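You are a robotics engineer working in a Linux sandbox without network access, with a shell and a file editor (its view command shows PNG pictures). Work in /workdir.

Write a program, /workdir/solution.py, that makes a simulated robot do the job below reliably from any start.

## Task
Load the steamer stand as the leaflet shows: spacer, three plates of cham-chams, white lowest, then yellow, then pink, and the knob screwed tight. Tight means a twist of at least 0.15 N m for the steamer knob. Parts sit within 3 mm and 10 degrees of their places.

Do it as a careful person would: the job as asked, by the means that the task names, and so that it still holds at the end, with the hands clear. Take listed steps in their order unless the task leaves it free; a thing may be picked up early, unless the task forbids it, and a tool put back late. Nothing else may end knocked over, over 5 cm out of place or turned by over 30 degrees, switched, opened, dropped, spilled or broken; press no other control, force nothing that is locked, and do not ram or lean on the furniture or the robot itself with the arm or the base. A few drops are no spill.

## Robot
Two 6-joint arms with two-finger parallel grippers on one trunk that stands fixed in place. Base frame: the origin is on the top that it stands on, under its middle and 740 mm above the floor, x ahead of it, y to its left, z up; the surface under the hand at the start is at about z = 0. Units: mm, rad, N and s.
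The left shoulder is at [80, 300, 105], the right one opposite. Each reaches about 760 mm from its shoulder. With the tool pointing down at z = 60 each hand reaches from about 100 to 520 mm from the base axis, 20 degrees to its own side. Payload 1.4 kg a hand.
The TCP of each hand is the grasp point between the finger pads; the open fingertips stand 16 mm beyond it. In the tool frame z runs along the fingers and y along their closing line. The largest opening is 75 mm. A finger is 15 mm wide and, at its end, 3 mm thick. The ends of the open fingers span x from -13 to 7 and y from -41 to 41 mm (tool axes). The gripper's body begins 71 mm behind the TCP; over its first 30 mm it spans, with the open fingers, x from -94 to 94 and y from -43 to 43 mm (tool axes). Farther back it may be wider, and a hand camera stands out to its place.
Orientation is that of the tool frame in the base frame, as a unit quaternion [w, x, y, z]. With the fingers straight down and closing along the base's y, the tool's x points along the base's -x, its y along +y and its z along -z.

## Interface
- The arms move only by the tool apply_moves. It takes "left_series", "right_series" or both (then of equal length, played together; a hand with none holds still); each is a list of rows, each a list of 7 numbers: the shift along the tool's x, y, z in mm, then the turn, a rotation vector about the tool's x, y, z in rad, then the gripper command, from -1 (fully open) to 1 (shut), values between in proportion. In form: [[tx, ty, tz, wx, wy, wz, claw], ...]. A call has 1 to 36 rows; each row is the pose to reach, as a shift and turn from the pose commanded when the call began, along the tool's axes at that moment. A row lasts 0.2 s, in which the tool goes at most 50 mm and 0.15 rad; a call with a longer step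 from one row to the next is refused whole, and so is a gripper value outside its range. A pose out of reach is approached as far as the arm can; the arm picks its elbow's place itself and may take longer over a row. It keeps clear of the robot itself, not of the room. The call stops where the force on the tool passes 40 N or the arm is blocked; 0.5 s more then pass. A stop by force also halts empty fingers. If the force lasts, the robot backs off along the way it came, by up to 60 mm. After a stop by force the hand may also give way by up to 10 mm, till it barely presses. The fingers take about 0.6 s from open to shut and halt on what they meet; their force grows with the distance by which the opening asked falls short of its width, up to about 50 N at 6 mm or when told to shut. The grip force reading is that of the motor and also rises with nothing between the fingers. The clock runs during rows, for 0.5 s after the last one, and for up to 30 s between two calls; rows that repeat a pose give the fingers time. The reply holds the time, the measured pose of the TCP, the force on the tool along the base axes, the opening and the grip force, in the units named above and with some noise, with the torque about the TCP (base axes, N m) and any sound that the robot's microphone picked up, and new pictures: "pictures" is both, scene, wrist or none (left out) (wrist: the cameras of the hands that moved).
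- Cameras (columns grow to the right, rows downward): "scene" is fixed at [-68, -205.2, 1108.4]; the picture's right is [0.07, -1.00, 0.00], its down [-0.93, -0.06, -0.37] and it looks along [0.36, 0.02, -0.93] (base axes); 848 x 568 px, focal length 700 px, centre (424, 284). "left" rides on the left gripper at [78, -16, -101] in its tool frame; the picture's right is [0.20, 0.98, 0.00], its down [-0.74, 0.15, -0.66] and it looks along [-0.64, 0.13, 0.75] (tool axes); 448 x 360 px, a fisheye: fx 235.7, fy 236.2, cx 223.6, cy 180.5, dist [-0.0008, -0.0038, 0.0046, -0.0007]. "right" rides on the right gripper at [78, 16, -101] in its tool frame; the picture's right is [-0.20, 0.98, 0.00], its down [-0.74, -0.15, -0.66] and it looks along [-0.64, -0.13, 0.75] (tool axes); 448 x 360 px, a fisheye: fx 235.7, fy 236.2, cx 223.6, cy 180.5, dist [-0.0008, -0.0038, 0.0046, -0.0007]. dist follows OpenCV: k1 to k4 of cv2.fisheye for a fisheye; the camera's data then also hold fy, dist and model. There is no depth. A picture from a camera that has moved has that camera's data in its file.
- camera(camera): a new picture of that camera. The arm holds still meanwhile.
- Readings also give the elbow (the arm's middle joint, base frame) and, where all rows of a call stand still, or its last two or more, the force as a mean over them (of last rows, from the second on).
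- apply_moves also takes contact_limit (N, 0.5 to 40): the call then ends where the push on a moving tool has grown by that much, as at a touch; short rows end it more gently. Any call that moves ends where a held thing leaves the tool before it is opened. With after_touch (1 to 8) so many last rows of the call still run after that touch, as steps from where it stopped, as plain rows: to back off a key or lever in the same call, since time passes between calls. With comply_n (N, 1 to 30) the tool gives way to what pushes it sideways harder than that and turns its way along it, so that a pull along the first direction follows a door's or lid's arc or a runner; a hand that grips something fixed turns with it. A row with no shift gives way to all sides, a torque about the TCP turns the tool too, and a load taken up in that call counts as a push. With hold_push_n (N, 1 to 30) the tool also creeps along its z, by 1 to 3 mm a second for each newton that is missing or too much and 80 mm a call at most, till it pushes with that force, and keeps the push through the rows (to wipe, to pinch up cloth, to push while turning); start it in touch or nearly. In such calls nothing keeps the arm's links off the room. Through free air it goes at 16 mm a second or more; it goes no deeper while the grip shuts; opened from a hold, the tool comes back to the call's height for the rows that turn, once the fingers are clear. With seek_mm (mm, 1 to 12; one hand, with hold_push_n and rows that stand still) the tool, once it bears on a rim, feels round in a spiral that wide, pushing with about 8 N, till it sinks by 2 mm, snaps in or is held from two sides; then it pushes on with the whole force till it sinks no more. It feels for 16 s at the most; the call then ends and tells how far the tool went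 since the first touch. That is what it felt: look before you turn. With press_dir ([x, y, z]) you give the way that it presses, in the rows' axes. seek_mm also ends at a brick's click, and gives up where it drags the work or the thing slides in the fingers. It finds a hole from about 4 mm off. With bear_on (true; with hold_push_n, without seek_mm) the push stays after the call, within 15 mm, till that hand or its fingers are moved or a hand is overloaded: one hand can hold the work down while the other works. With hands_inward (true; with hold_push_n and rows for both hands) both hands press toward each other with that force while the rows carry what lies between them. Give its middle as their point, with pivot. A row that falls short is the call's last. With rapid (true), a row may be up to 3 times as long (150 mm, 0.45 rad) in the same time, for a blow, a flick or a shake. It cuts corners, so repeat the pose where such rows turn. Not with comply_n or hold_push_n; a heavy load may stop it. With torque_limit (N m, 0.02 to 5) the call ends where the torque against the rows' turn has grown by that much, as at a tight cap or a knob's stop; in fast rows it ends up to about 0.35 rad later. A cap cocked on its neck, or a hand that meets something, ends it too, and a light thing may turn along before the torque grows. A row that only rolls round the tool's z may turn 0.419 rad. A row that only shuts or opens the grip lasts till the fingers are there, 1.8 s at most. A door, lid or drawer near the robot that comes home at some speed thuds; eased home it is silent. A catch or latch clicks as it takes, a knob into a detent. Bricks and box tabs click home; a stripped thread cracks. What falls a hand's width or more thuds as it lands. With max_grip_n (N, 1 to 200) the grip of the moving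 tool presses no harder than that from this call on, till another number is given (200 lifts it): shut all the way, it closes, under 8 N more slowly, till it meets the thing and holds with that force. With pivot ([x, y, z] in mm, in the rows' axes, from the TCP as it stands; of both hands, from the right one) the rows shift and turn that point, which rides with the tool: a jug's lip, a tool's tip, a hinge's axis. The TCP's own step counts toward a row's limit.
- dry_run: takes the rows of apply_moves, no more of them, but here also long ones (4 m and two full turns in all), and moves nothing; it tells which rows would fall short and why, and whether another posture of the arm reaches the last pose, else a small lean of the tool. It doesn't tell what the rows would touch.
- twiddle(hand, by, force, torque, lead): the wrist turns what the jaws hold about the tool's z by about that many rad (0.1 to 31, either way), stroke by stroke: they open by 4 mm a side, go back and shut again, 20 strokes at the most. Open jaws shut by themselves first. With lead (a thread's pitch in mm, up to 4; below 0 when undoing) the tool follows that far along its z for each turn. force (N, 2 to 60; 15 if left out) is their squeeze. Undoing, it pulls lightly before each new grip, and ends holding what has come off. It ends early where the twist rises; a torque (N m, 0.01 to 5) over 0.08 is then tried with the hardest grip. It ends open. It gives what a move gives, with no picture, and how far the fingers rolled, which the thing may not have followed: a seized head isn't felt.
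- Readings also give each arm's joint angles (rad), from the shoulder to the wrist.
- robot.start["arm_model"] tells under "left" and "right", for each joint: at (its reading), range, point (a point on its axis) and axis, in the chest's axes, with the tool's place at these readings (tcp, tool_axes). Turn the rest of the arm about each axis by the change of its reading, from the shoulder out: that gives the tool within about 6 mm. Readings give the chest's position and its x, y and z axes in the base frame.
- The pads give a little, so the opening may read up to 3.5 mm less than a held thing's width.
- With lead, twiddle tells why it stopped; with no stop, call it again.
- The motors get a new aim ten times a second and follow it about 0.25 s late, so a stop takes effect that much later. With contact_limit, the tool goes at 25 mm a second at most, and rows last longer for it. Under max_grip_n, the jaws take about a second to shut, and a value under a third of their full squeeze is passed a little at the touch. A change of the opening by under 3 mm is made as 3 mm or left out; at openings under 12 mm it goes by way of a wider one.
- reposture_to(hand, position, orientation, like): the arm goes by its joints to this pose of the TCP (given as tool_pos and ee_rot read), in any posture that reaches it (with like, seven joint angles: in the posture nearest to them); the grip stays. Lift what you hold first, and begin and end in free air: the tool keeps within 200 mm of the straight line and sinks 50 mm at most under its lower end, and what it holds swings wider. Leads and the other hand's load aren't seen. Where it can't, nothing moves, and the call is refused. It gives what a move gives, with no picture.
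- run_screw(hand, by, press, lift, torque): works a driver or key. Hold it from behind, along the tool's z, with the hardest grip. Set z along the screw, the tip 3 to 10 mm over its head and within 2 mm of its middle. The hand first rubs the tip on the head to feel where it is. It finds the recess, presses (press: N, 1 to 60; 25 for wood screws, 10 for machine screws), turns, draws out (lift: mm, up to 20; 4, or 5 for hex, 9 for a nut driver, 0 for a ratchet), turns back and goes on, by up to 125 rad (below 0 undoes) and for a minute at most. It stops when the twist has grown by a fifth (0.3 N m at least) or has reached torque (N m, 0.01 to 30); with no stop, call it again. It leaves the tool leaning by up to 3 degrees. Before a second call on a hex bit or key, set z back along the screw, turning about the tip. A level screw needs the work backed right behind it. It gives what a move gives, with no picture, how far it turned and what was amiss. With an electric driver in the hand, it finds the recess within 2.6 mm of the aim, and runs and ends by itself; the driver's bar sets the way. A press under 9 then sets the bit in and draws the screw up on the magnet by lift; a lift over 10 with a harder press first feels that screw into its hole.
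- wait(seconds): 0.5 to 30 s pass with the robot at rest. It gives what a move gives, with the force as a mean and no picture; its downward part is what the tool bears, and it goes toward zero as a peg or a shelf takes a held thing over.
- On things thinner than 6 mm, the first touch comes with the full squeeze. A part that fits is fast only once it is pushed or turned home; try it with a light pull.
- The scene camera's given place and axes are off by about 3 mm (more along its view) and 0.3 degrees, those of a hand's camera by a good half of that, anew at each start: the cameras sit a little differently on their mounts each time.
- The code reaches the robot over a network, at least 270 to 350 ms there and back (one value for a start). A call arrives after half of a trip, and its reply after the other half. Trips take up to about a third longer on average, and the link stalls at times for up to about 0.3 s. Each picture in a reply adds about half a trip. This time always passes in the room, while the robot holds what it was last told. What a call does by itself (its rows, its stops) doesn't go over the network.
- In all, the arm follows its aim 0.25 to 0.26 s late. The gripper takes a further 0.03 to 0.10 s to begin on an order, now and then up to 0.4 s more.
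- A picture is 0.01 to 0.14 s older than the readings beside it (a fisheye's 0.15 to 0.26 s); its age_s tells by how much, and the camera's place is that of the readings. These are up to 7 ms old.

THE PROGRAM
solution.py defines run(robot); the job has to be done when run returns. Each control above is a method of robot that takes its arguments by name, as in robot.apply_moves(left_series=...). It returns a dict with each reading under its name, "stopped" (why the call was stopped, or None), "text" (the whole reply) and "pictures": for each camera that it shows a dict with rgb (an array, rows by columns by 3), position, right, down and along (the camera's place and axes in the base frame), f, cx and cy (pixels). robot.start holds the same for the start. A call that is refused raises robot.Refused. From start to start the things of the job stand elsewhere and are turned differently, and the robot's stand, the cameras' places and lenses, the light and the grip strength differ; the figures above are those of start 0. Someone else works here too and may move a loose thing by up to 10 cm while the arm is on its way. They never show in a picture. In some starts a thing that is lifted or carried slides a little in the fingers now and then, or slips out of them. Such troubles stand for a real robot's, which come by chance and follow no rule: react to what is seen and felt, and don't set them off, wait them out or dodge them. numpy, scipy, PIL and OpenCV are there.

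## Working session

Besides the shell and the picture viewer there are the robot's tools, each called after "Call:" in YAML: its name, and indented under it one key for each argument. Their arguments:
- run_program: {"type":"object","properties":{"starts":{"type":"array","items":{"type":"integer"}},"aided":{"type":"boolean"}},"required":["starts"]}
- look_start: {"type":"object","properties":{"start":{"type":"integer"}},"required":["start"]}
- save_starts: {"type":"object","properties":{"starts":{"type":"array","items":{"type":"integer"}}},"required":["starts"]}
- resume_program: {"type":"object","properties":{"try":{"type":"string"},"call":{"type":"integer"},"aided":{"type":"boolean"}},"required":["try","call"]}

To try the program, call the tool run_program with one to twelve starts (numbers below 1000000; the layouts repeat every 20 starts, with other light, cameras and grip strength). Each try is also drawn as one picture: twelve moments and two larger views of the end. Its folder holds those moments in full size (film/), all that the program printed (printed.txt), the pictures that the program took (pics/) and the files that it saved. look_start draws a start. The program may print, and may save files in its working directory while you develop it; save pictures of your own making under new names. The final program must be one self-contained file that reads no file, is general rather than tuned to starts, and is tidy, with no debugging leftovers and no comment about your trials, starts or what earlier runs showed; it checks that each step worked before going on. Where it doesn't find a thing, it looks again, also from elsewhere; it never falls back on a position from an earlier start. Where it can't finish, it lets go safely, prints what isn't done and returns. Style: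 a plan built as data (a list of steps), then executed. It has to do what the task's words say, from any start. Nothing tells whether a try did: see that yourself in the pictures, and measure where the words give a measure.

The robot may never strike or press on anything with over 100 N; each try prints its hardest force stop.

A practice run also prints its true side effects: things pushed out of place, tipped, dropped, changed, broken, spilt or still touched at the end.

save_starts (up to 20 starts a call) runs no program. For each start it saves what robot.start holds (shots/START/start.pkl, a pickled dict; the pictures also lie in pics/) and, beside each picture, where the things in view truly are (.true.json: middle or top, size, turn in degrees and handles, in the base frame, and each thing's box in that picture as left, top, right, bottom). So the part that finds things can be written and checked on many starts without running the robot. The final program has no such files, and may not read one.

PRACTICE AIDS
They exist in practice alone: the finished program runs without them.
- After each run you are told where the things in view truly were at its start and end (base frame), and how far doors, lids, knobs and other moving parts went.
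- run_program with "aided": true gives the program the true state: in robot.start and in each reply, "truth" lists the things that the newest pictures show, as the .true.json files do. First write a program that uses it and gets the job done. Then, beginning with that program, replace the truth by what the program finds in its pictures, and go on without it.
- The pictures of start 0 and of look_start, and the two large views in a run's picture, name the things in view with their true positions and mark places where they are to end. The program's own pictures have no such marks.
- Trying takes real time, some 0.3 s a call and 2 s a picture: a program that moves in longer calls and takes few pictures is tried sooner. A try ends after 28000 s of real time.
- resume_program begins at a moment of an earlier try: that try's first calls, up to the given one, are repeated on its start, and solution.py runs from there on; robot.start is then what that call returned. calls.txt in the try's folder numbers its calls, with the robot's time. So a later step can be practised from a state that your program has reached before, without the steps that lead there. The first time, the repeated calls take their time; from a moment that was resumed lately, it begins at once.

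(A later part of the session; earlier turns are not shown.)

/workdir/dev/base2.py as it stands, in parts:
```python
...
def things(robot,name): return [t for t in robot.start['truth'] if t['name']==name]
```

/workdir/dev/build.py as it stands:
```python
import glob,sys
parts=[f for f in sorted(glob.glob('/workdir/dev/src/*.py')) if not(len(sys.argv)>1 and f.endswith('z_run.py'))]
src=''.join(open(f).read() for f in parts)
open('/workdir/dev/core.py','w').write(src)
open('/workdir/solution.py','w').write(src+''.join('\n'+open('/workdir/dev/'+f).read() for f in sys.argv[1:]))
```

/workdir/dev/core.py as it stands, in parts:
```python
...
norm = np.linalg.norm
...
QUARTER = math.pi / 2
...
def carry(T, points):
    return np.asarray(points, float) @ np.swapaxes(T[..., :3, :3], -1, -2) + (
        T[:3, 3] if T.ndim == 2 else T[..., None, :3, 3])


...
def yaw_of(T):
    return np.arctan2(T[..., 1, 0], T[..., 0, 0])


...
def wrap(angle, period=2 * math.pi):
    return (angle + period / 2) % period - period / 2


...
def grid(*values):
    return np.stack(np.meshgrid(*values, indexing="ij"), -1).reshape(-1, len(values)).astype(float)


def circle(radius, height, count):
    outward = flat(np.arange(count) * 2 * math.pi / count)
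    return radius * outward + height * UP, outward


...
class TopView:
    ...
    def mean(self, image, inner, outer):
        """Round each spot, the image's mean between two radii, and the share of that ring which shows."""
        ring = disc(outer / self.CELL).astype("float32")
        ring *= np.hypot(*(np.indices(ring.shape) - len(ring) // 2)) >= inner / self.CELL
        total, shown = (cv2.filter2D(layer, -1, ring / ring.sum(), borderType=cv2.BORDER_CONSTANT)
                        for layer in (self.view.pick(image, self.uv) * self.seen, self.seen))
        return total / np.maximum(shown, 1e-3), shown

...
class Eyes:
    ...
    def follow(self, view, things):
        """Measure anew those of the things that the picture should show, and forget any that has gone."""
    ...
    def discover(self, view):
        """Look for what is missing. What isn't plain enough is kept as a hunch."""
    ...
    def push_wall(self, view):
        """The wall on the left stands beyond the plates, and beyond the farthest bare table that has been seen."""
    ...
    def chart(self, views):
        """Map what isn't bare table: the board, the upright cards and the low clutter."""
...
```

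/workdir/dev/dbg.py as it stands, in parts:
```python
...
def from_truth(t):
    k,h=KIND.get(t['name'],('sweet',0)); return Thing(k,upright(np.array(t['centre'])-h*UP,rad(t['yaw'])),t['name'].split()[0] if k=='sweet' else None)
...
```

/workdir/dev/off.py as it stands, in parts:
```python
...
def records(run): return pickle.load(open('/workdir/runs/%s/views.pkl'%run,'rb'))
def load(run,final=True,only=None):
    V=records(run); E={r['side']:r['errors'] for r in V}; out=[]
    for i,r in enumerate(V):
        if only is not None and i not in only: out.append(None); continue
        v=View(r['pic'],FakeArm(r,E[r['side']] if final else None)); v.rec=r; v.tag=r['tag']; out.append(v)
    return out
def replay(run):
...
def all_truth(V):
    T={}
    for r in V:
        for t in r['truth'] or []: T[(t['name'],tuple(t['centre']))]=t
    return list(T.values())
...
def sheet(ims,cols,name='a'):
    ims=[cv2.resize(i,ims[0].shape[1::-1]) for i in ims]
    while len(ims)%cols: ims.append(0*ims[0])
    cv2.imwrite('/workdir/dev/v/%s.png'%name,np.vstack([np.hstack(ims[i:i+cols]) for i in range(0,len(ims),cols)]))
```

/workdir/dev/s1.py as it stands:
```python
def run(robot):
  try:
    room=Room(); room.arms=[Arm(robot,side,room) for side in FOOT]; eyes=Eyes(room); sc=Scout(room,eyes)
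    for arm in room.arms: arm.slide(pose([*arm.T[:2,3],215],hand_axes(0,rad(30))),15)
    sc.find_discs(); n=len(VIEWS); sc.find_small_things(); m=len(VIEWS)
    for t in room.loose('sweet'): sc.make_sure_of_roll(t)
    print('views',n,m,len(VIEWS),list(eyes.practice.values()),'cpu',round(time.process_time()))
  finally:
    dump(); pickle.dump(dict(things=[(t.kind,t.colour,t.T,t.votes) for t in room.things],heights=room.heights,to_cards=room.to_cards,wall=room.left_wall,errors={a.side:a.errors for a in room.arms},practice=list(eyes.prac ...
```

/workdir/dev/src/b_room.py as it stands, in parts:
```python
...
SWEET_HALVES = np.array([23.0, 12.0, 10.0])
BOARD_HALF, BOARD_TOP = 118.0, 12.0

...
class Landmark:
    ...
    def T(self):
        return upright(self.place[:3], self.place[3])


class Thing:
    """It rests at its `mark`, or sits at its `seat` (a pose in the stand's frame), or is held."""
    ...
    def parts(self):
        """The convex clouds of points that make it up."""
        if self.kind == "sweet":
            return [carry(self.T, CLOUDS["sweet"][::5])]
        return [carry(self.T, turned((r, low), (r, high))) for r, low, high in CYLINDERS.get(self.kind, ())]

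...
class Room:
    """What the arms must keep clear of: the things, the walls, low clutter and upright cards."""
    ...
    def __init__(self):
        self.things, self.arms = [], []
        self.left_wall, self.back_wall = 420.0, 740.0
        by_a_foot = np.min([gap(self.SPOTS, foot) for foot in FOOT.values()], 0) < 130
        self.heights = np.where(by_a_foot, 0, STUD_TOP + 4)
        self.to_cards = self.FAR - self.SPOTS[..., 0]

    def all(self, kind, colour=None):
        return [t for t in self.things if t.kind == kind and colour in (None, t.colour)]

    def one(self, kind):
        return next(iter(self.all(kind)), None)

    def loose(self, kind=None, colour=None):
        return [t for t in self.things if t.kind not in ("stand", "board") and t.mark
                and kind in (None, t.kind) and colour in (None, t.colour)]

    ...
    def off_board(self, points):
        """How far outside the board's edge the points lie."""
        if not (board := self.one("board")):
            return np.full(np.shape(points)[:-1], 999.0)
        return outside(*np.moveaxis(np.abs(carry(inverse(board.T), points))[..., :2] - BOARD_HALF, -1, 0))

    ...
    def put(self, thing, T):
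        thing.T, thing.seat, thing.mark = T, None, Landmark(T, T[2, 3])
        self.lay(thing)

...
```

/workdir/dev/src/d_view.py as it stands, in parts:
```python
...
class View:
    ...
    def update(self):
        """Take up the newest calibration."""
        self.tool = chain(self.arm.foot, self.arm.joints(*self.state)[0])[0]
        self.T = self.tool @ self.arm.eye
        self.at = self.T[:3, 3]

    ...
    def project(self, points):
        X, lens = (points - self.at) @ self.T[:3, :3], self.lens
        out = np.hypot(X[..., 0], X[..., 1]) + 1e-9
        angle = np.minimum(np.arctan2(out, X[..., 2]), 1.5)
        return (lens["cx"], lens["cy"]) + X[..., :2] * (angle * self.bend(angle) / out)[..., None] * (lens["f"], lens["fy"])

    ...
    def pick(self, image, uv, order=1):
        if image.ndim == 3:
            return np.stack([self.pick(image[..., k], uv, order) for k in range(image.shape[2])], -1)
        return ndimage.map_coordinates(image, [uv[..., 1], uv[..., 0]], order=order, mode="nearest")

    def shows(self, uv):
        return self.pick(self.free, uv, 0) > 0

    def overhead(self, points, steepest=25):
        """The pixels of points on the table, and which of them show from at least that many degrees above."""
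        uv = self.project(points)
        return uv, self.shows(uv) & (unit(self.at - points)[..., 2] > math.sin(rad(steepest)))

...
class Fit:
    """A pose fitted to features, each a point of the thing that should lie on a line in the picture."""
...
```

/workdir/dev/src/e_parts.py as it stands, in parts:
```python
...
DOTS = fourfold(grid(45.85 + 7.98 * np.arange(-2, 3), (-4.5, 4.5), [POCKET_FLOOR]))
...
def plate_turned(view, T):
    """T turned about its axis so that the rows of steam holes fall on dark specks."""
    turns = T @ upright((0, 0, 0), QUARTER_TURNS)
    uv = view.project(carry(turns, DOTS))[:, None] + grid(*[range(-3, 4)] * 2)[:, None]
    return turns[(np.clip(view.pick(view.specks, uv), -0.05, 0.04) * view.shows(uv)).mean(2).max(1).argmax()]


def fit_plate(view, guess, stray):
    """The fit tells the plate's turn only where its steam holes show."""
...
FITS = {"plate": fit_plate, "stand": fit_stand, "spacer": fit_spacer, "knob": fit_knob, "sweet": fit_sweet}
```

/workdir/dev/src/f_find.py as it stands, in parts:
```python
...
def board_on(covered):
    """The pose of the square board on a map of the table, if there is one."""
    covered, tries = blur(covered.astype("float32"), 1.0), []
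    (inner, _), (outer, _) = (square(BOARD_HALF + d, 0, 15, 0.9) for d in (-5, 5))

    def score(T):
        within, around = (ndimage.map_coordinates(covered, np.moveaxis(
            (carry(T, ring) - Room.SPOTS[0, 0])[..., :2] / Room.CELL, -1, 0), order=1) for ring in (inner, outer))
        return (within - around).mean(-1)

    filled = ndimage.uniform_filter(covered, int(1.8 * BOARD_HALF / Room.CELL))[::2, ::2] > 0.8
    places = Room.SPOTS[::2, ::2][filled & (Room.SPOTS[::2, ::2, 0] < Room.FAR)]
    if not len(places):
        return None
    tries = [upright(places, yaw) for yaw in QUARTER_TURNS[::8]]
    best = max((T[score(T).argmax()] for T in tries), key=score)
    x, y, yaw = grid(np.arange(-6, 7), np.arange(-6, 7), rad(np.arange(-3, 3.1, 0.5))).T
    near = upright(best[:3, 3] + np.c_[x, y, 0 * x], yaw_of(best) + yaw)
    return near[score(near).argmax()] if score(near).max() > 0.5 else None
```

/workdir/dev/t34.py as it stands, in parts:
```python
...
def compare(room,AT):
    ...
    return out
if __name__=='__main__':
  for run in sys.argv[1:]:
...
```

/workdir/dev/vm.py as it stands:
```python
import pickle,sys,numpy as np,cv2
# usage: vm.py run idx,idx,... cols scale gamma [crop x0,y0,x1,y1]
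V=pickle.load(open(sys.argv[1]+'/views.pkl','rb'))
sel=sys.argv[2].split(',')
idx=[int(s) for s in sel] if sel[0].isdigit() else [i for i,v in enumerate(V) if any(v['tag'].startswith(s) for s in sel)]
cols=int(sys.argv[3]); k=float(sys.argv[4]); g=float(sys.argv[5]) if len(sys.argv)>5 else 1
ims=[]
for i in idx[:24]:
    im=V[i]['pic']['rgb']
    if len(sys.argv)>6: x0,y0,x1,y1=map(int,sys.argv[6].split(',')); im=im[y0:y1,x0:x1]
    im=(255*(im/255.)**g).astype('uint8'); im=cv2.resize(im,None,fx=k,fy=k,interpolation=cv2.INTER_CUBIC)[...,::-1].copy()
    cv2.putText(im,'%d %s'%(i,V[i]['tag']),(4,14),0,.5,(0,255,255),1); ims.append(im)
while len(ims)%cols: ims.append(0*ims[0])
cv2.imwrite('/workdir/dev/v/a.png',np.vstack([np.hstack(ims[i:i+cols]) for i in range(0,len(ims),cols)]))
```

```bash
cd /workdir/dev; cat > t35.py <<'EOF'
exec(open('/workdir/dev/off.py').read())
import sys
for run in sys.argv[1:]:
    V=records(run); AT=all_truth(V)
    print(run)
    for t in AT: print('  ',t['name'],t['centre'],t['yaw'],t.get('tilt'),t.get('size'))
EOF
python3 t35.py 018_start9 018_start16 | sort -u | head -60
```

```text
   pink cham-cham [188.0, 159.0, 10.0] 42.0 0 [46.0, 24.0, 20.0]
   pink cham-cham [201.0, 160.0, 10.0] -90.0 0 [46.0, 24.0, 20.0]
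   pink cham-cham [247.0, -241.0, 10.0] -18.0 0 [46.0, 24.0, 20.0]
   pink cham-cham [362.0, 164.0, 22.0] 91.0 0 [46.0, 24.0, 20.0]
   pink cham-cham [383.0, 273.0, 10.0] -90.0 0 [46.0, 24.0, 20.0]
   pink cham-cham [406.0, -16.0, 10.0] 7.0 0 [46.0, 24.0, 20.0]
   pink cham-cham [486.0, -158.0, 12.0] 108.0 47 [46.0, 24.0, 20.0]
   spacer sleeve [130.0, 242.0, 12.0] 97.0 0 [18.0, 18.0, 24.0]
   spacer sleeve [233.0, 229.0, 12.0] -114.0 0 [18.0, 18.0, 24.0]
   steamer plate [129.0, 471.0, 20.0] 106.0 0 [160.0, 160.0, 40.0]
   steamer plate [299.0, 373.0, 20.0] -87.0 0 [160.0, 160.0, 40.0]
   steamer plate [359.0, 824.0, 20.0] -163.0 0 [160.0, 160.0, 40.0]
   steamer plate [471.0, 589.0, 20.0] -15.0 0 [160.0, 160.0, 40.0]
   steamer plate [528.0, 316.0, 20.0] 176.0 0 [160.0, 160.0, 40.0]
   steamer plate [541.0, 584.0, 20.0] -133.0 0 [160.0, 160.0, 40.0]
   steamer stand [354.0, 199.0, 84.0] -96.0 0 [120.0, 120.0, 168.0]
   steamer stand [383.0, 380.0, 84.0] -90.0 0 [120.0, 120.0, 168.0]
   white cham-cham [173.0, 328.0, 10.0] -34.0 0 [46.0, 24.0, 20.0]
   white cham-cham [184.0, 73.0, 10.0] 150.0 0 [46.0, 24.0, 20.0]
   white cham-cham [223.0, 4.0, 10.0] -158.0 0 [46.0, 24.0, 20.0]
   white cham-cham [233.0, -27.0, 10.0] -86.0 0 [46.0, 24.0, 20.0]
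   white cham-cham [312.0, -92.0, 22.0] -88.0 0 [46.0, 24.0, 20.0]
   white cham-cham [462.0, -10.0, 22.0] -104.0 0 [46.0, 24.0, 20.0]
   white cham-cham [498.0, 161.0, 10.0] -42.0 0 [46.0, 24.0, 20.0]
   white cham-cham [500.0, 149.0, 12.0] 50.0 47 [46.0, 24.0, 20.0]
   yellow cham-cham [236.0, 91.0, 10.0] 19.0 0 [46.0, 24.0, 20.0]
   yellow cham-cham [254.0, -110.0, 22.0] 174.0 0 [46.0, 24.0, 20.0]
   yellow cham-cham [345.0, 87.0, 10.0] 31.0 0 [46.0, 24.0, 20.0]
   yellow cham-cham [419.0, 110.0, 22.0] 112.0 0 [46.0, 24.0, 20.0]
   yellow cham-cham [435.0, 275.0, 10.0] 114.0 0 [46.0, 24.0, 20.0]
   yellow cham-cham [462.0, 80.0, 10.0] 141.0 0 [46.0, 24.0, 20.0]
   yellow cham-cham [508.0, 221.0, 10.0] 61.0 0 [46.0, 24.0, 20.0]
   yellow cham-cham [512.0, 317.0, 10.0] 72.0 0 [46.0, 24.0, 20.0]
018_start16
018_start9
```

```bash
cd /workdir/dev; python3 t35.py 018_start9 | grep cham | cut -c1-70; cat > t36.py <<'EOF'
exec(open('/workdir/dev/t34.py').read().split("if __name__")[0])
run=sys.argv[1]
room,eyes,views=replay(run); V=[]
for v in views: eyes.follow(v,room.things); eyes.discover(v); eyes.push_wall(v); V.append(v)
eyes.sought=list(FITS); eyes.chart(V); print(room.one('board') and room.one('board').at)
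for v in V[::-1]: v.update(); eyes.discover(v)
for t in room.all('sweet'): print(t,t.at,t.bed,t.mark.height,room.off_board(t.at))
for v in V: v.update(); eyes.follow(v,[t for t in room.loose() if t.kind!='plate' and t not in v.seen])
print([str(t) for t in room.things])
EOF
python3 t36.py 018_start9
```

```text
   white cham-cham [462.0, -10.0, 22.0] -104.0 0 [46.0, 24.0, 20.0]
   white cham-cham [223.0, 4.0, 10.0] -158.0 0 [46.0, 24.0, 20.0]
   white cham-cham [498.0, 161.0, 10.0] -42.0 0 [46.0, 24.0, 20.0]
   white cham-cham [312.0, -92.0, 22.0] -88.0 0 [46.0, 24.0, 20.0]
   yellow cham-cham [462.0, 80.0, 10.0] 141.0 0 [46.0, 24.0, 20.0]
   yellow cham-cham [254.0, -110.0, 22.0] 174.0 0 [46.0, 24.0, 20.0]
   yellow cham-cham [236.0, 91.0, 10.0] 19.0 0 [46.0, 24.0, 20.0]
   yellow cham-cham [345.0, 87.0, 10.0] 31.0 0 [46.0, 24.0, 20.0]
   pink cham-cham [247.0, -241.0, 10.0] -18.0 0 [46.0, 24.0, 20.0]
   pink cham-cham [486.0, -158.0, 12.0] 108.0 47 [46.0, 24.0, 20.0]
   pink cham-cham [201.0, 160.0, 10.0] -90.0 0 [46.0, 24.0, 20.0]
None
yellow cham-cham [459.83  81.53  10.  ] 0.0 10.0 999.0
white cham-cham [474.32 -10.21  10.  ] 0.0 10.0 999.0
pink cham-cham [ 306.02 -185.39   10.  ] 0.0 10.0 999.0
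pink cham-cham [ 240.45 -237.87   10.  ] 0.0 10.0 999.0
yellow cham-cham [ 250.86 -114.76   10.  ] 0.0 10.0 999.0
white cham-cham [313.3  -95.73  10.  ] 0.0 10.0 999.0
white cham-cham [496.8  161.34  10.  ] 0.0 10.0 999.0
yellow cham-cham [342.59  89.86  10.  ] 0.0 10.0 999.0
yellow cham-cham [232.95  93.41  10.  ] 0.0 10.0 999.0
pink cham-cham [199.07 163.09  10.  ] 0.0 10.0 999.0
pink cham-cham [ 480.12 -162.2    10.  ] 0.0 10.0 999.0
white cham-cham [218.01   7.19  10.  ] 0.0 10.0 999.0
['plate', 'stand', 'plate', 'plate', 'yellow cham-cham', 'white cham-cham', 'pink cham-cham', 'pink cham-cham', 'yellow cham-cham', 'white cham-cham', 'white cham-cham', 'yellow cham-cham', 'spacer', 'knob', 'yellow cham-cham', 'pink cham-cham', 'pink cham-cham', 'white cham-cham']
```

```bash
cd /workdir/dev; cat > t37.py <<'EOF'
exec(open('/workdir/dev/t34.py').read().split("if __name__")[0])
ims=[]
_b=board_on
def board_on(c):
    ims.append(cv2.resize(cv2.cvtColor((c*255).astype('uint8'),cv2.COLOR_GRAY2BGR)[::-1,::-1][20:,20:420],None,fx=2,fy=2)); T=_b(c); print(T is not None and T[:2,3]); return T
for run in sys.argv[1:]:
    room,eyes,views=replay(run); V=[]
    for v in views: eyes.follow(v,room.things); eyes.discover(v); eyes.push_wall(v); V.append(v)
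    eyes.sought=list(FITS); eyes.chart(V)
sheet(ims,2)
EOF
python3 t37.py 018_start9 018_start16 018_start0 018_start7
```

```text
False
False
False
[ 367. -283.]
```

View /workdir/dev/v/a.png

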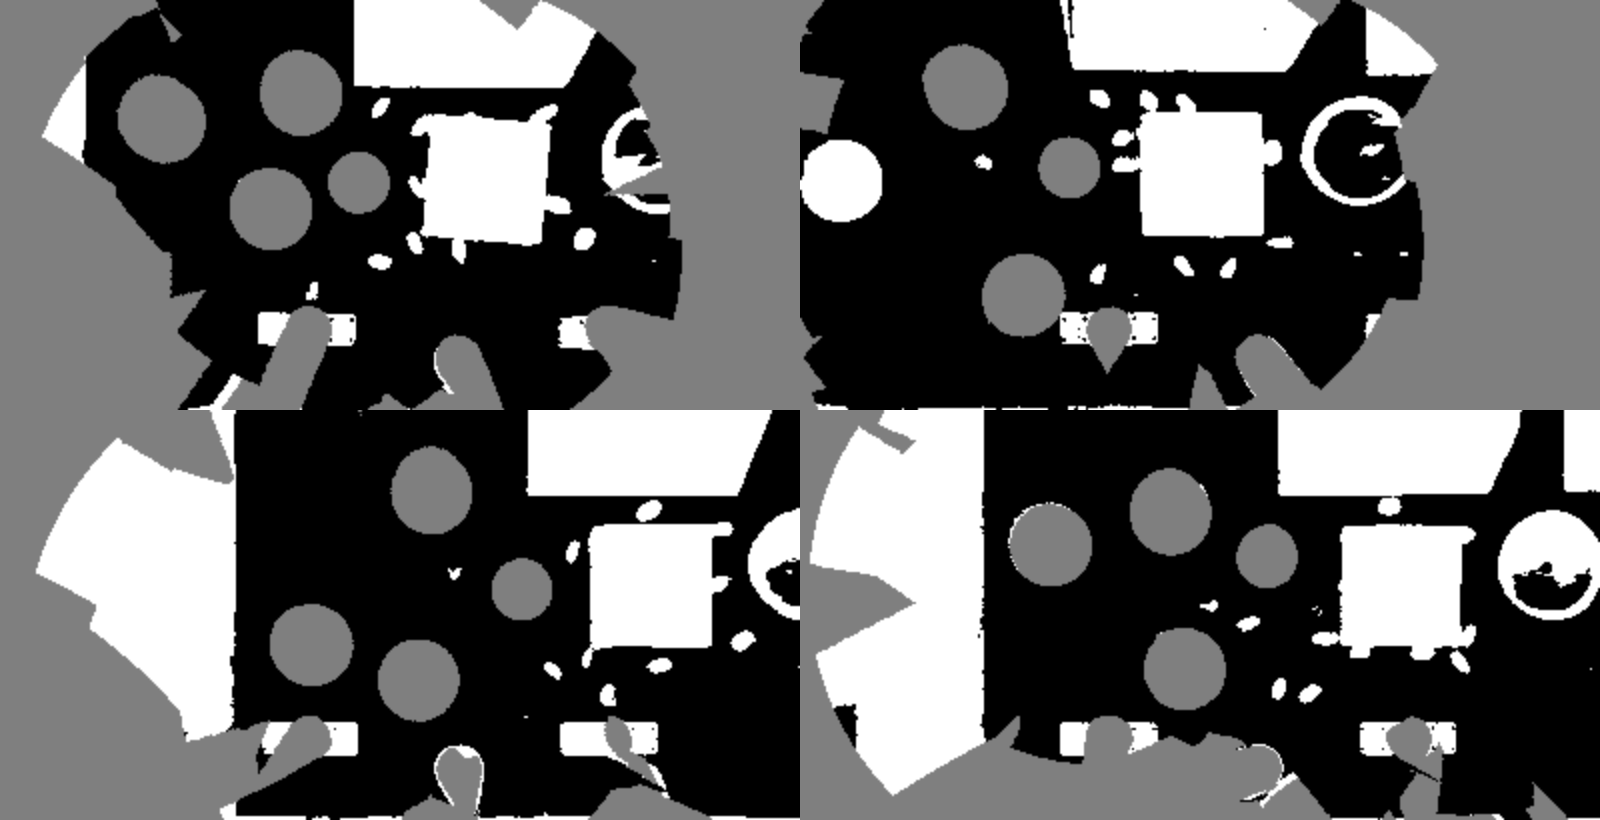

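```bash
cd /workdir/dev; sed -i 's/BOARD_HALF, BOARD_TOP = 118.0, 12.0/BOARD_HALF, BOARD_TOP = 120.0, 12.0/' src/b_room.py; sed -i 's/for d in (-5, 5))/for d in (-4, 8))/' src/f_find.py; python3 build.py dbg.py s1.py; python3 t34.py 018_start9 018_start16 018_start0 018_start7
```

```text
018_start9 missing [] wall 711 76 2s 4s 6
   plate d[ 2. -2. -0.] y-1
   yellow cham-cham d[-4.  1.  0.] y-2 tilt0 [  0. -10. -35. -80.]
   white cham-cham d[-5.  1.  0.] y-0 tilt0 [  0. -45. -11.  -3.]
   pink cham-cham@[ 304. -182.]?
   pink cham-cham d[-7.  6.  2.] y-7 tilt0 [ -2.   0. -14. -11.]
   yellow cham-cham d[-6.  4.  0.] y-2 tilt0 [  0. -20.  -1.  -2.]
   white cham-cham d[-6.  3.  0.] y1 tilt0 [  0.  -1.  -7. -27.]
   white cham-cham d[-3. -1.  0.] y-1 tilt0 [  0.  -6. -59. -48.]
   yellow cham-cham d[-4.  2.  0.] y-1 tilt0 [  0. -67.  -4. -48.]
   spacer d[-1.  2.  0.] y-0
   knob@[149. 289.]?
   yellow cham-cham d[-3.  3.  0.] y-1 tilt0 [  0. -30.  -8. -40.]
   pink cham-cham d[-2.  3.  0.] y0 tilt0 [  0. -27. -16. -10.]
   pink cham-cham d[-9.  3.  1.] y-5 tilt47 askew
   white cham-cham d[-5.  4. -0.] y-1 tilt0 [0. 0. 0. 0.]
   board [358. -54.] -4
018_start16 missing [('plate', None)] wall 899 73 2s 6s 17
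   pink cham-cham d[-1. -0.  0.] y-0 tilt0 [  0. -10. -51. -25.]
   yellow cham-cham d[-1. -0.  0.] y1 tilt0 [  0. -54.  -8. -32.]
   yellow cham-cham d[-1. -0.  0.] y-0 tilt0 [  0. -11. -56. -36.]
   yellow cham-cham d[0. 1. 0.] y1 tilt0 [  0. -33. -10. -10.]
   pink cham-cham d[1. 1. 2.] y-0 tilt0 askew
   pink cham-cham d[-0.  1.  0.] y1 tilt0 [  0.  -7. -14.  -3.]
   yellow cham-cham d[-0.  0.  2.] y4 tilt0 [-35. -32.   0.  -1.]
   white cham-cham d[ 0. -0.  0.] y-0 tilt0 [  0. -64.  -3. -23.]
   pink cham-cham d[ 1. -1.  0.] y1 tilt0 [  0. -20.  -2.  -7.]
   white cham-cham d[ 1. -1.  0.] y-0 tilt0 [  0. -22.  -7.  -7.]
   white cham-cham d[ 1. -2.  0.] y0 tilt0 [  0. -10.  -5.  -8.]
   knob@[388. 540.]?
   white cham-cham d[-0.  1.  0.] y6 tilt47 askew
   board [368. 116.] 0
018_start0 missing [('sweet', 'pink')] wall 441 77 3s 8s 25
   white cham-cham d[-1.  2.  2.] y-6 tilt14 askew
   yellow cham-cham d[0. 2. 0.] y-0 tilt0 [  0. -26.  -2. -40.]
   pink cham-cham d[0. 2. 0.] y-0 tilt0 [  0. -11.  -9. -38.]
   yellow cham-cham d[0. 2. 0.] y2 tilt0 [  0. -42.  -8.  -6.]
   knob@[385.   8.]?
   pink cham-cham d[0. 1. 0.] y-1 tilt0 [  0.  -2. -79. -30.]
   yellow cham-cham d[1. 2. 1.] y1 tilt15 askew
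   pink cham-cham d[-0.  2.  0.] y0 tilt0 [  0. -21.  -5. -36.]
   white cham-cham d[-0.  2.  2.] y-0 tilt0 [ -0. -40.   0. -28.]
   white cham-cham d[-1.  2.  2.] y0 tilt0 [ -0.   0.  -8. -33.]
   board [ 368. -384.] 0
018_start7 missing [] wall 547 79 4s 7s 19
   white cham-cham d[-0.  1. -0.] y-1 tilt0 [  0. -77.  -3. -16.]
   white cham-cham d[-1.  1.  0.] y-0 tilt0 [  0.  -5. -48.  -1.]
   yellow cham-cham d[-2.  2.  2.] y-2 tilt0 [-49. -43. -41.   0.]
   white cham-cham d[ 0.  1. -0.] y0 tilt47 askew
   yellow cham-cham d[-0.  0.  0.] y-0 tilt0 [  0.  -7.  -8. -32.]
   yellow cham-cham d[0. 1. 0.] y0 tilt0 [  0. -11. -10. -20.]
   pink cham-cham d[-0.  1.  2.] y-0 tilt0 [ -0.   0.  -3. -20.]
   yellow cham-cham d[0. 1. 0.] y-1 tilt0 [  0.  -1. -22. -28.]
   pink cham-cham d[0. 1. 0.] y0 tilt0 [  0.  -1.  -3. -20.]
   white cham-cham d[ 4. -5. -8.] y2 tilt0 [ -3. -38.   0.  -5.]
   board [ 368. -284.] 0
```

```bash
cd /workdir/dev; python3 build.py dbg.py s1.py; timeout 500 python3 fake.py 5 2>&1 | tail -5
```

```text
                                                           ~~~^^^
  File "<string>", line 1581, in run
  File "<string>", line 1505, in find_discs
  File "<string>", line 1538, in require_all
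Stuck: cannot find the stand, plate
```

Call:
run_program:
  starts: [29,36,20,27]
  aided: true

```text
start 29: the program ran to its end; ended at 246 s after 79 calls; force stops 0; side effects: none; picture: runs/019_start29/film.png
truly, at the start (base frame, mm): steamer stand middle [354.0, 199.0, 84.0], turned -96.0 degrees; spacer sleeve middle [233.0, 229.0, 12.0], turned -114.0 degrees; steamer plate middle [299.0, 373.0, 20.0], turned -87.0 degrees; white cham-cham middle [462.0, -10.0, 22.0], turned -104.0 degrees; white cham-cham middle [223.0, 4.0, 10.0], turned -158.0 degrees; white cham-cham middle [498.0, 161.0, 10.0], turned -42.0 degrees; white cham-cham middle [312.0, -92.0, 22.0], turned -88.0 degrees; steamer plate middle [471.0, 589.0, 20.0], turned -15.0 degrees; yellow cham-cham middle [462.0, 80.0, 10.0], turned 141.0 degrees; yellow cham-cham middle [254.0, -110.0, 22.0], turned 174.0 degrees; yellow cham-cham middle [236.0, 91.0, 10.0], turned 19.0 degrees; yellow cham-cham middle [345.0, 87.0, 10.0], turned 31.0 degrees; steamer plate middle [528.0, 316.0, 20.0], turned 176.0 degrees; pink cham-cham middle [247.0, -241.0, 10.0], turned -18.0 degrees; pink cham-cham middle [486.0, -158.0, 12.0], turned 108.0 degrees; pink cham-cham middle [201.0, 160.0, 10.0], turned -90.0 degrees
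truly, at the end (base frame, mm): steamer stand middle [354.0, 199.0, 84.0], turned -96.0 degrees; spacer sleeve middle [233.0, 229.0, 12.0], turned -114.0 degrees; steamer plate middle [299.0, 373.0, 20.0], turned -87.0 degrees; white cham-cham middle [462.0, -10.0, 22.0], turned -104.0 degrees; white cham-cham middle [223.0, 4.0, 10.0], turned -158.0 degrees; white cham-cham middle [498.0, 161.0, 10.0], turned -42.0 degrees; white cham-cham middle [312.0, -92.0, 22.0], turned -88.0 degrees; steamer plate middle [471.0, 589.0, 20.0], turned -15.0 degrees; yellow cham-cham middle [462.0, 80.0, 10.0], turned 141.0 degrees; yellow cham-cham middle [254.0, -110.0, 22.0], turned 174.0 degrees; yellow cham-cham middle [236.0, 91.0, 10.0], turned 19.0 degrees; yellow cham-cham middle [345.0, 87.0, 10.0], turned 31.0 degrees; steamer plate middle [528.0, 316.0, 20.0], turned 176.0 degrees; pink cham-cham middle [247.0, -241.0, 10.0], turned -18.0 degrees; pink cham-cham middle [486.0, -158.0, 12.0], turned 108.0 degrees; pink cham-cham middle [201.0, 160.0, 10.0], turned -90.0 degrees
views 16 27 33 [24, 12] cpu 17

start 36: the program ran to its end; ended at 233 s after 78 calls; force stops 0; side effects: none; picture: runs/019_start36/film.png
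truly, at the start (base frame, mm): steamer stand middle [383.0, 380.0, 84.0], turned -90.0 degrees; spacer sleeve middle [130.0, 242.0, 12.0], turned 97.0 degrees; steamer plate middle [129.0, 471.0, 20.0], turned 106.0 degrees; white cham-cham middle [173.0, 328.0, 10.0], turned -34.0 degrees; white cham-cham middle [233.0, -27.0, 10.0], turned -86.0 degrees; white cham-cham middle [184.0, 73.0, 10.0], turned 150.0 degrees; white cham-cham middle [500.0, 149.0, 12.0], turned 50.0 degrees; steamer plate middle [359.0, 824.0, 20.0], turned -163.0 degrees; yellow cham-cham middle [508.0, 221.0, 10.0], turned 61.0 degrees; yellow cham-cham middle [512.0, 317.0, 10.0], turned 72.0 degrees; yellow cham-cham middle [419.0, 110.0, 22.0], turned 112.0 degrees; yellow cham-cham middle [435.0, 275.0, 10.0], turned 114.0 degrees; steamer plate middle [541.0, 584.0, 20.0], turned -133.0 degrees; pink cham-cham middle [362.0, 164.0, 22.0], turned 91.0 degrees; pink cham-cham middle [188.0, 159.0, 10.0], turned 42.0 degrees; pink cham-cham middle [383.0, 273.0, 10.0], turned -90.0 degrees
truly, at the end (base frame, mm): steamer stand middle [383.0, 380.0, 84.0], turned -90.0 degrees; spacer sleeve middle [130.0, 242.0, 12.0], turned 97.0 degrees; steamer plate middle [129.0, 471.0, 20.0], turned 106.0 degrees; white cham-cham middle [173.0, 328.0, 10.0], turned -34.0 degrees; white cham-cham middle [233.0, -27.0, 10.0], turned -86.0 degrees; white cham-cham middle [184.0, 73.0, 10.0], turned 150.0 degrees; white cham-cham middle [500.0, 149.0, 12.0], turned 50.0 degrees; steamer plate middle [359.0, 824.0, 20.0], turned -163.0 degrees; yellow cham-cham middle [508.0, 221.0, 10.0], turned 61.0 degrees; yellow cham-cham middle [512.0, 317.0, 10.0], turned 72.0 degrees; yellow cham-cham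 middle [419.0, 110.0, 22.0], turned 112.0 degrees; yellow cham-cham middle [435.0, 275.0, 10.0], turned 114.0 degrees; steamer plate middle [541.0, 584.0, 20.0], turned -133.0 degrees; pink cham-cham middle [362.0, 164.0, 22.0], turned 91.0 degrees; pink cham-cham middle [188.0, 159.0, 10.0], turned 42.0 degrees; pink cham-cham middle [383.0, 273.0, 10.0], turned -90.0 degrees
views 16 25 34 [28, 0] cpu 14

start 20: the program ran to its end; ended at 641 s after 203 calls; force stops 0; side effects: none; picture: runs/019_start20/film.png
truly, at the start (base frame, mm): steamer stand middle [359.0, -126.0, 84.0], turned 109.0 degrees; spacer sleeve middle [114.0, -124.0, 12.0], turned -128.0 degrees; steamer plate middle [178.0, 81.0, 20.0], turned -114.0 degrees; white cham-cham middle [430.0, -227.0, 10.0], turned -18.0 degrees; white cham-cham middle [471.0, -519.0, 12.0], turned -85.0 degrees; white cham-cham middle [387.0, -356.0, 22.0], turned -42.0 degrees; white cham-cham middle [265.0, -413.0, 22.0], turned 170.0 degrees; steamer plate middle [247.0, 295.0, 20.0], turned -93.0 degrees; yellow cham-cham middle [258.0, -559.0, 10.0], turned 130.0 degrees; yellow cham-cham middle [225.0, -256.0, 12.0], turned 163.0 degrees; yellow cham-cham middle [208.0, -396.0, 10.0], turned -74.0 degrees; yellow cham-cham middle [199.0, -187.0, 10.0], turned 54.0 degrees; steamer plate middle [552.0, 55.0, 20.0], turned -84.0 degrees; pink cham-cham middle [151.0, -296.0, 10.0], turned -28.0 degrees; pink cham-cham middle [287.0, -279.0, 22.0], turned -88.0 degrees; pink cham-cham middle [367.0, -512.0, 16.0], turned -68.0 degrees
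truly, at the end (base frame, mm): steamer stand middle [359.0, -126.0, 84.0], turned 109.0 degrees; spacer sleeve middle [114.0, -124.0, 12.0], turned -128.0 degrees; steamer plate middle [178.0, 81.0, 20.0], turned -114.0 degrees; white cham-cham middle [430.0, -227.0, 10.0], turned -18.0 degrees; white cham-cham middle [471.0, -519.0, 12.0], turned -85.0 degrees; white cham-cham middle [387.0, -356.0, 22.0], turned -42.0 degrees; white cham-cham middle [265.0, -413.0, 22.0], turned 170.0 degrees; steamer plate middle [247.0, 295.0, 20.0], turned -93.0 degrees; yellow cham-cham middle [258.0, -559.0, 10.0], turned 130.0 degrees; yellow cham-cham middle [225.0, -256.0, 12.0], turned 163.0 degrees; yellow cham-cham middle [208.0, -396.0, 10.0], turned -74.0 degrees; yellow cham-cham middle [199.0, -187.0, 10.0], turned 54.0 degrees; steamer plate middle [552.0, 55.0, 20.0], turned -84.0 degrees; pink cham-cham middle [151.0, -296.0, 10.0], turned -28.0 degrees; pink cham-cham middle [287.0, -279.0, 22.0], turned -88.0 degrees; pink cham-cham middle [367.0, -512.0, 16.0], turned -68.0 degrees
views 68 80 89 [23, 34] cpu 50

start 27: the program ran to its end; ended at 278 s after 90 calls; force stops 0; side effects: none; picture: runs/019_start27/film.png
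truly, at the start (base frame, mm): steamer stand middle [423.0, -16.0, 84.0], turned 177.0 degrees; spacer sleeve middle [308.0, -104.0, 12.0], turned -92.0 degrees; steamer plate middle [199.0, 148.0, 20.0], turned -2.0 degrees; white cham-cham middle [351.0, -167.0, 22.0], turned -115.0 degrees; white cham-cham middle [515.0, -254.0, 10.0], turned -93.0 degrees; white cham-cham middle [268.0, -415.0, 12.0], turned -20.0 degrees; white cham-cham middle [455.0, -396.0, 22.0], turned -103.0 degrees; steamer plate middle [446.0, 416.0, 20.0], turned -126.0 degrees; yellow cham-cham middle [420.0, -200.0, 22.0], turned -34.0 degrees; yellow cham-cham middle [229.0, -201.0, 10.0], turned 102.0 degrees; yellow cham-cham middle [157.0, -42.0, 10.0], turned -22.0 degrees; yellow cham-cham middle [288.0, 18.0, 10.0], turned 114.0 degrees; steamer plate middle [509.0, 177.0, 20.0], turned -14.0 degrees; pink cham-cham middle [216.0, -400.0, 10.0], turned 42.0 degrees; pink cham-cham middle [259.0, -126.0, 10.0], turned 96.0 degrees; pink cham-cham middle [229.0, -325.0, 10.0], turned -89.0 degrees
truly, at the end (base frame, mm): steamer stand middle [423.0, -16.0, 84.0], turned 177.0 degrees; spacer sleeve middle [308.0, -104.0, 12.0], turned -92.0 degrees; steamer plate middle [199.0, 148.0, 20.0], turned -2.0 degrees; white cham-cham middle [351.0, -167.0, 22.0], turned -115.0 degrees; white cham-cham middle [515.0, -254.0, 10.0], turned -93.0 degrees; white cham-cham middle [268.0, -415.0, 12.0], turned -20.0 degrees; white cham-cham middle [455.0, -396.0, 22.0], turned -103.0 degrees; steamer plate middle [446.0, 416.0, 20.0], turned -126.0 degrees; yellow cham-cham middle [420.0, -200.0, 22.0], turned -34.0 degrees; yellow cham-cham middle [229.0, -201.0, 10.0], turned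 102.0 degrees; yellow cham-cham middle [157.0, -42.0, 10.0], turned -22.0 degrees; yellow cham-cham middle [288.0, 18.0, 10.0], turned 114.0 degrees; steamer plate middle [509.0, 177.0, 20.0], turned -14.0 degrees; pink cham-cham middle [216.0, -400.0, 10.0], turned 42.0 degrees; pink cham-cham middle [259.0, -126.0, 10.0], turned 96.0 degrees; pink cham-cham middle [229.0, -325.0, 10.0], turned -89.0 degrees
views 18 30 39 [15, 15] cpu 18
```

```bash
cd /workdir/dev; cat > t38.py <<'EOF'
exec(open('/workdir/dev/t34.py').read().split("if __name__")[0])
def load_room(run):
    d=pickle.load(open('/workdir/runs/%s/room.pkl'%run,'rb')); room=Room(); room.heights,room.to_cards,room.left_wall=d['heights'],d['to_cards'],d['wall']
    for k,c,T,v in d['things']:
        t=Thing(k,T,c); t.votes=v; room.things.append(t)
    for t in room.things:
        if t.kind!='board': room.put(t,t.T)
    return room,d
if __name__=='__main__':
  for run in sys.argv[1:]:
    room,d=load_room(run); print(run,round(room.left_wall)); print('   '+'\n   '.join(compare(room,all_truth(records(run)))))
EOF
python3 t38.py 019_start{29,36,20,27}; python3 - <<'EOF'
exec(open('/workdir/dev/off.py').read())
for i,r in enumerate(records('019_start20')[:70]): print(i,r['side'][0],r['tag'][:8],''.join(t[0][0] for t in r['things']),end=' | ')
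EOF
```

```text
019_start29 742
   knob@[150. 285.]?
   pink cham-cham@[ 313. -187.]?
   pink cham-cham d[ 2. -1.  1.] y0 tilt47 askew
   yellow cham-cham d[0. 1. 2.] y-1 tilt0 askew
   yellow cham-cham d[-0.  1.  2.] y-1 tilt0 askew
   white cham-cham d[0. 1. 1.] y-1 tilt0 askew
   board [363. -53.] -4
019_start36 949
   yellow cham-cham d[-0. -1.  1.] y0 tilt0 [  0. -22.  -3. -13.]
   knob@[389. 540.]?
   pink cham-cham d[-1.  1.  3.] y-4 tilt0 askew
   yellow cham-cham d[ 0. -0.  2.] y1 tilt0 [-27. -33. -16.   0.]
   white cham-cham d[-2.  0.  3.] y0 tilt47 askew
   board [368. 116.] 0
019_start20 448
   white cham-cham d[-1.  2.  0.] y-2 tilt14 askew
   yellow cham-cham d[1. 1. 1.] y-0 tilt15 askew
   board [ 368. -384.] 0
   pink cham-cham d[ 2.  5. -2.] y-29 tilt29 askew
019_start27 543
   white cham-cham d[ 1.  1. -0.] y1 tilt0 askew
   yellow cham-cham d[-1.  1.  2.] y-1 tilt0 [-17.   0. -33. -22.]
   white cham-cham d[0. 1. 0.] y0 tilt47 askew
   board [ 368. -288.] 0
0 l find_dis  | 1 l find_dis  | 2 l follow_h s | 3 r follow_h s | 4 r find_dis s | 5 r find_dis s | 6 r find_dis s | 7 r find_dis s | 8 r find_dis s | 9 l find_dis s | 10 l find_dis sp | 11 l find_dis sp | 12 l find_dis sp | 13 r find_dis sp | 14 r find_dis sp | 15 r follow_h sp | 16 r find_dis sp | 17 r follow_h sp | 18 r find_dis sp | 19 r find_dis sp | 20 r find_dis sp | 21 l find_dis sp | 22 l find_dis sp | 23 l find_dis sp | 24 l find_dis sp | 25 r find_dis sp | 26 r find_dis sp | 27 r find_dis sp | 28 r find_dis sp | 29 r find_dis sp | 30 r find_dis sp | 31 r find_dis sp | 32 l find_dis sp | 33 l find_dis sp | 34 l find_dis sp | 35 l find_dis sp | 36 l find_dis sp | 37 r find_dis sp | 38 r find_dis sp | 39 r find_dis spp | 40 r find_dis spp | 41 r find_dis spp | 42 r find_dis spp | 43 l find_dis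 spp | 44 l find_dis spp | 45 l find_dis spp | 46 l find_dis spp | 47 l find_dis spp | 48 r find_dis spp | 49 r find_dis spp | 50 r find_dis spp | 51 r find_dis spp | 52 r find_dis spp | 53 l find_dis spp | 54 l find_dis spp | 55 r find_dis spp | 56 r find_dis spp | 57 r find_dis spp | 58 r find_dis spp | 59 r find_dis spp | 60 l find_dis sppp | 61 l find_dis sppp | 62 l find_dis sppp | 63 l find_dis sppp | 64 r find_dis sppp | 65 r find_dis sppp | 66 r find_dis sppp | 67 r find_dis sppp | 68 r find_sma sppp | 69 r find_sma sppp | 
```

```bash
cd /workdir; python3 dev/vm.py runs/019_start20 0,1,2,3,9,10,11,12,21,22,23,24 4 0.9 1
```

```text
(no output)
```

```bash
cd /workdir; cat dev/vm.py
```

```text
import pickle,sys,numpy as np,cv2
# usage: vm.py run idx,idx,... cols scale gamma [crop x0,y0,x1,y1]
V=pickle.load(open(sys.argv[1]+'/views.pkl','rb'))
sel=sys.argv[2].split(',')
idx=[int(s) for s in sel] if sel[0].isdigit() else [i for i,v in enumerate(V) if any(v['tag'].startswith(s) for s in sel)]
cols=int(sys.argv[3]); k=float(sys.argv[4]); g=float(sys.argv[5]) if len(sys.argv)>5 else 1
ims=[]
for i in idx[:24]:
    im=V[i]['pic']['rgb']
    if len(sys.argv)>6: x0,y0,x1,y1=map(int,sys.argv[6].split(',')); im=im[y0:y1,x0:x1]
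    im=(255*(im/255.)**g).astype('uint8'); im=cv2.resize(im,None,fx=k,fy=k,interpolation=cv2.INTER_CUBIC)[...,::-1].copy()
    cv2.putText(im,'%d %s'%(i,V[i]['tag']),(4,14),0,.5,(0,255,255),1); ims.append(im)
while len(ims)%cols: ims.append(0*ims[0])
cv2.imwrite('/workdir/dev/v/a.png',np.vstack([np.hstack(ims[i:i+cols]) for i in range(0,len(ims),cols)]))
```

View /workdir/dev/v/a.png

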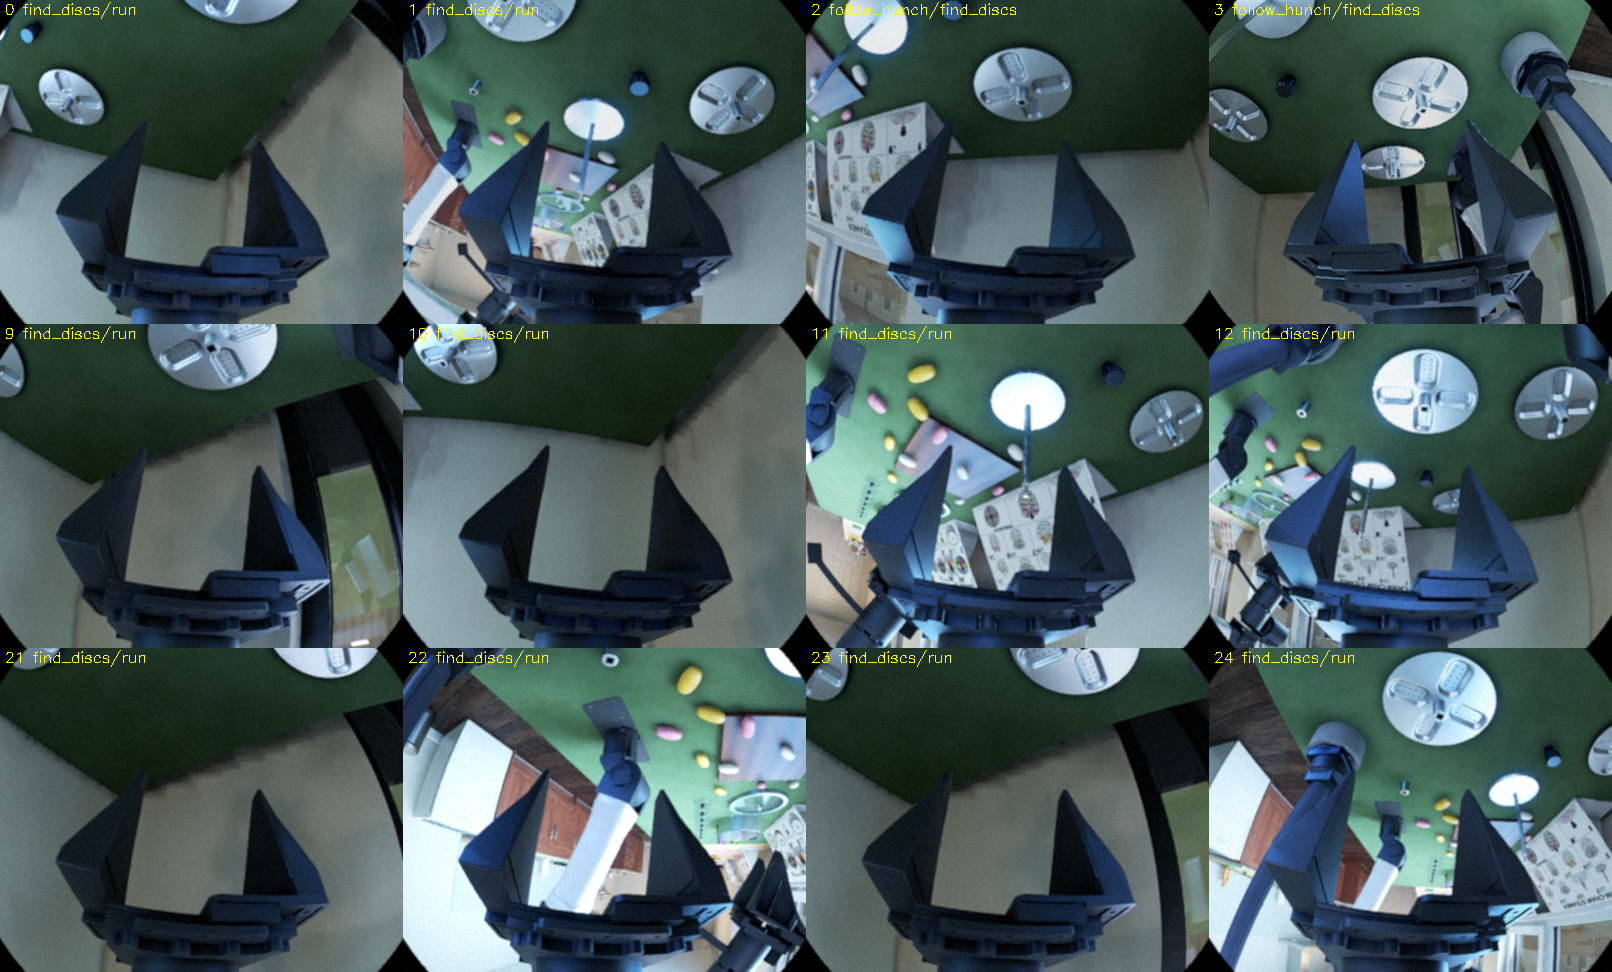

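```bash
cd /workdir/dev; cat > t39.py <<'EOF'
exec(open('/workdir/dev/off.py').read())
import sys
def stats(v,T):
    rim=Fit(T,plate_rim,v,(9,5,2.5),T,np.r_[loose(7,7,.02)[:5],.01])
    if rim.met['rim']<30: return None
    fit=Fit(plate_turned(v,rim.T),plate_features,v,(2,1.5,1.25),T,np.r_[loose(7,7,.02)[:5],1])
    uv=v.project(carry(fit.T,DOTS)); depth=(v.pick(v.specks,uv)*v.shows(uv)).sum()/(v.shows(uv).sum()+1)
    return '%d:r%d d%d/%d %.3f y%.0f'%(norm(v.at-T[:3,3]),fit.met['rim'],fit.met['dots'],v.shows(uv).sum(),depth,np.degrees(wrap(yaw_of(fit.T)-yaw_of(T),QUARTER)))
for run in sys.argv[1:]:
    V=load(run); P=[from_truth(t) for t in all_truth([v.rec for v in V]) if 'plate' in t['name']]; out=[]
    for v in V[:40]:
        for p in P:
            if norm(v.at-p.at)<440 and v.overhead(p.parts()[0],18)[1].mean()>.6: out.append(v.arm.side[0]+str(stats(v,p.T)))
    print(run,' | '.join(out))
EOF
python3 t39.py 019_start{20,36,27}
```

```text
019_start20 l400:r118 d33/40 0.014 y-0 | l362:r118 d40/40 0.020 y0 | r366:r120 d41/40 0.004 y1 | r422:r94 d14/38 0.024 y-11 | l338:r120 d44/40 0.010 y0 | l395:r109 d34/40 0.062 y0 | r389:r113 d44/40 0.032 y1 | r388:r110 d41/40 0.038 y-0 | l319:r120 d71/40 0.030 y0 | r388:r120 d67/40 0.017 y1 | r405:r110 d28/40 0.052 y-1 | l291:r71 d45/30 0.061 y0 | l367:r120 d47/40 0.008 y1 | r407:r109 d46/40 0.082 y0 | r435:r115 d9/40 0.014 y-11
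019_start36 l383:r112 d51/40 0.086 y0 | l354:r120 d64/40 0.047 y-0 | l375:r117 d44/40 0.067 y-0 | l439:r111 d47/40 0.054 y-0 | l200:r101 d80/40 0.222 y-1 | l249:r110 d70/40 0.111 y-1 | l363:r71 d59/39 0.075 y-0 | l419:r110 d54/40 0.082 y-0 | l295:r120 d80/40 0.107 y-1 | l409:r112 d49/40 0.077 y-0 | l344:r101 d41/32 0.075 y0 | l258:r103 d78/40 0.145 y-1
019_start27 l377:r116 d47/40 0.083 y0 | l408:r102 d48/40 0.060 y0 | l339:r92 d72/40 0.109 y1 | l304:r83 d65/34 0.128 y0 | r318:r76 d62/33 0.128 y-0 | l201:r105 d80/40 0.245 y-0 | l249:r114 d72/40 0.126 y-0 | l199:r103 d80/40 0.266 y0 | l249:r112 d78/40 0.166 y0 | r317:r86 d65/40 0.123 y1 | r200:r102 d80/40 0.301 y-0 | r250:r113 d76/40 0.145 y-0 | r304:r110 d72/40 0.084 y-0 | r387:r110 d43/40 0.101 y1 | r367:r110 d53/40 0.104 y0 | l273:r120 d72/40 0.140 y0
```

```bash
cd /workdir/dev; cat > t40.py <<'EOF'
exec(open('/workdir/dev/off.py').read())
import sys
ims=[]
for run in sys.argv[1:]:
    V=load(run); P=[from_truth(t) for t in all_truth([v.rec for v in V]) if 'plate' in t['name']]; C=[]
    for v in V:
        for p in P:
            if v.overhead(p.parts()[0],18)[1].mean()>.7: C.append((norm(v.at-p.at),v,p))
    C.sort(key=lambda c:c[0])
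    for d,v,p in (C[0],C[1],C[3]):
        f=fit_plate(v,p.T,loose(7,7,.02)); s=np.arange(-85,85,1/3); X=grid(s,s,[7]); uv=v.project(carry(f.T,X))
        im=np.stack([v.pick(v.rgb[...,k],uv,3) for k in (2,1,0)],-1).reshape(len(s),len(s),3); im=np.clip(im*230/np.quantile(im,.98),0,255).astype('uint8').copy()
        for r in (20,30,40,50,60,70): cv2.circle(im,(255,255+3*r),1,(0,0,255),-1); 
        for r in (-15,-10,10,15): cv2.circle(im,(255+3*r,255+3*46),1,(0,0,255),-1); 
        cv2.putText(im,'%d'%d,(3,14),0,.45,(0,255,255),1); ims.append(im)
sheet(ims,3)
EOF
python3 t40.py 019_start{27,20}
```

```text
(no output)
```

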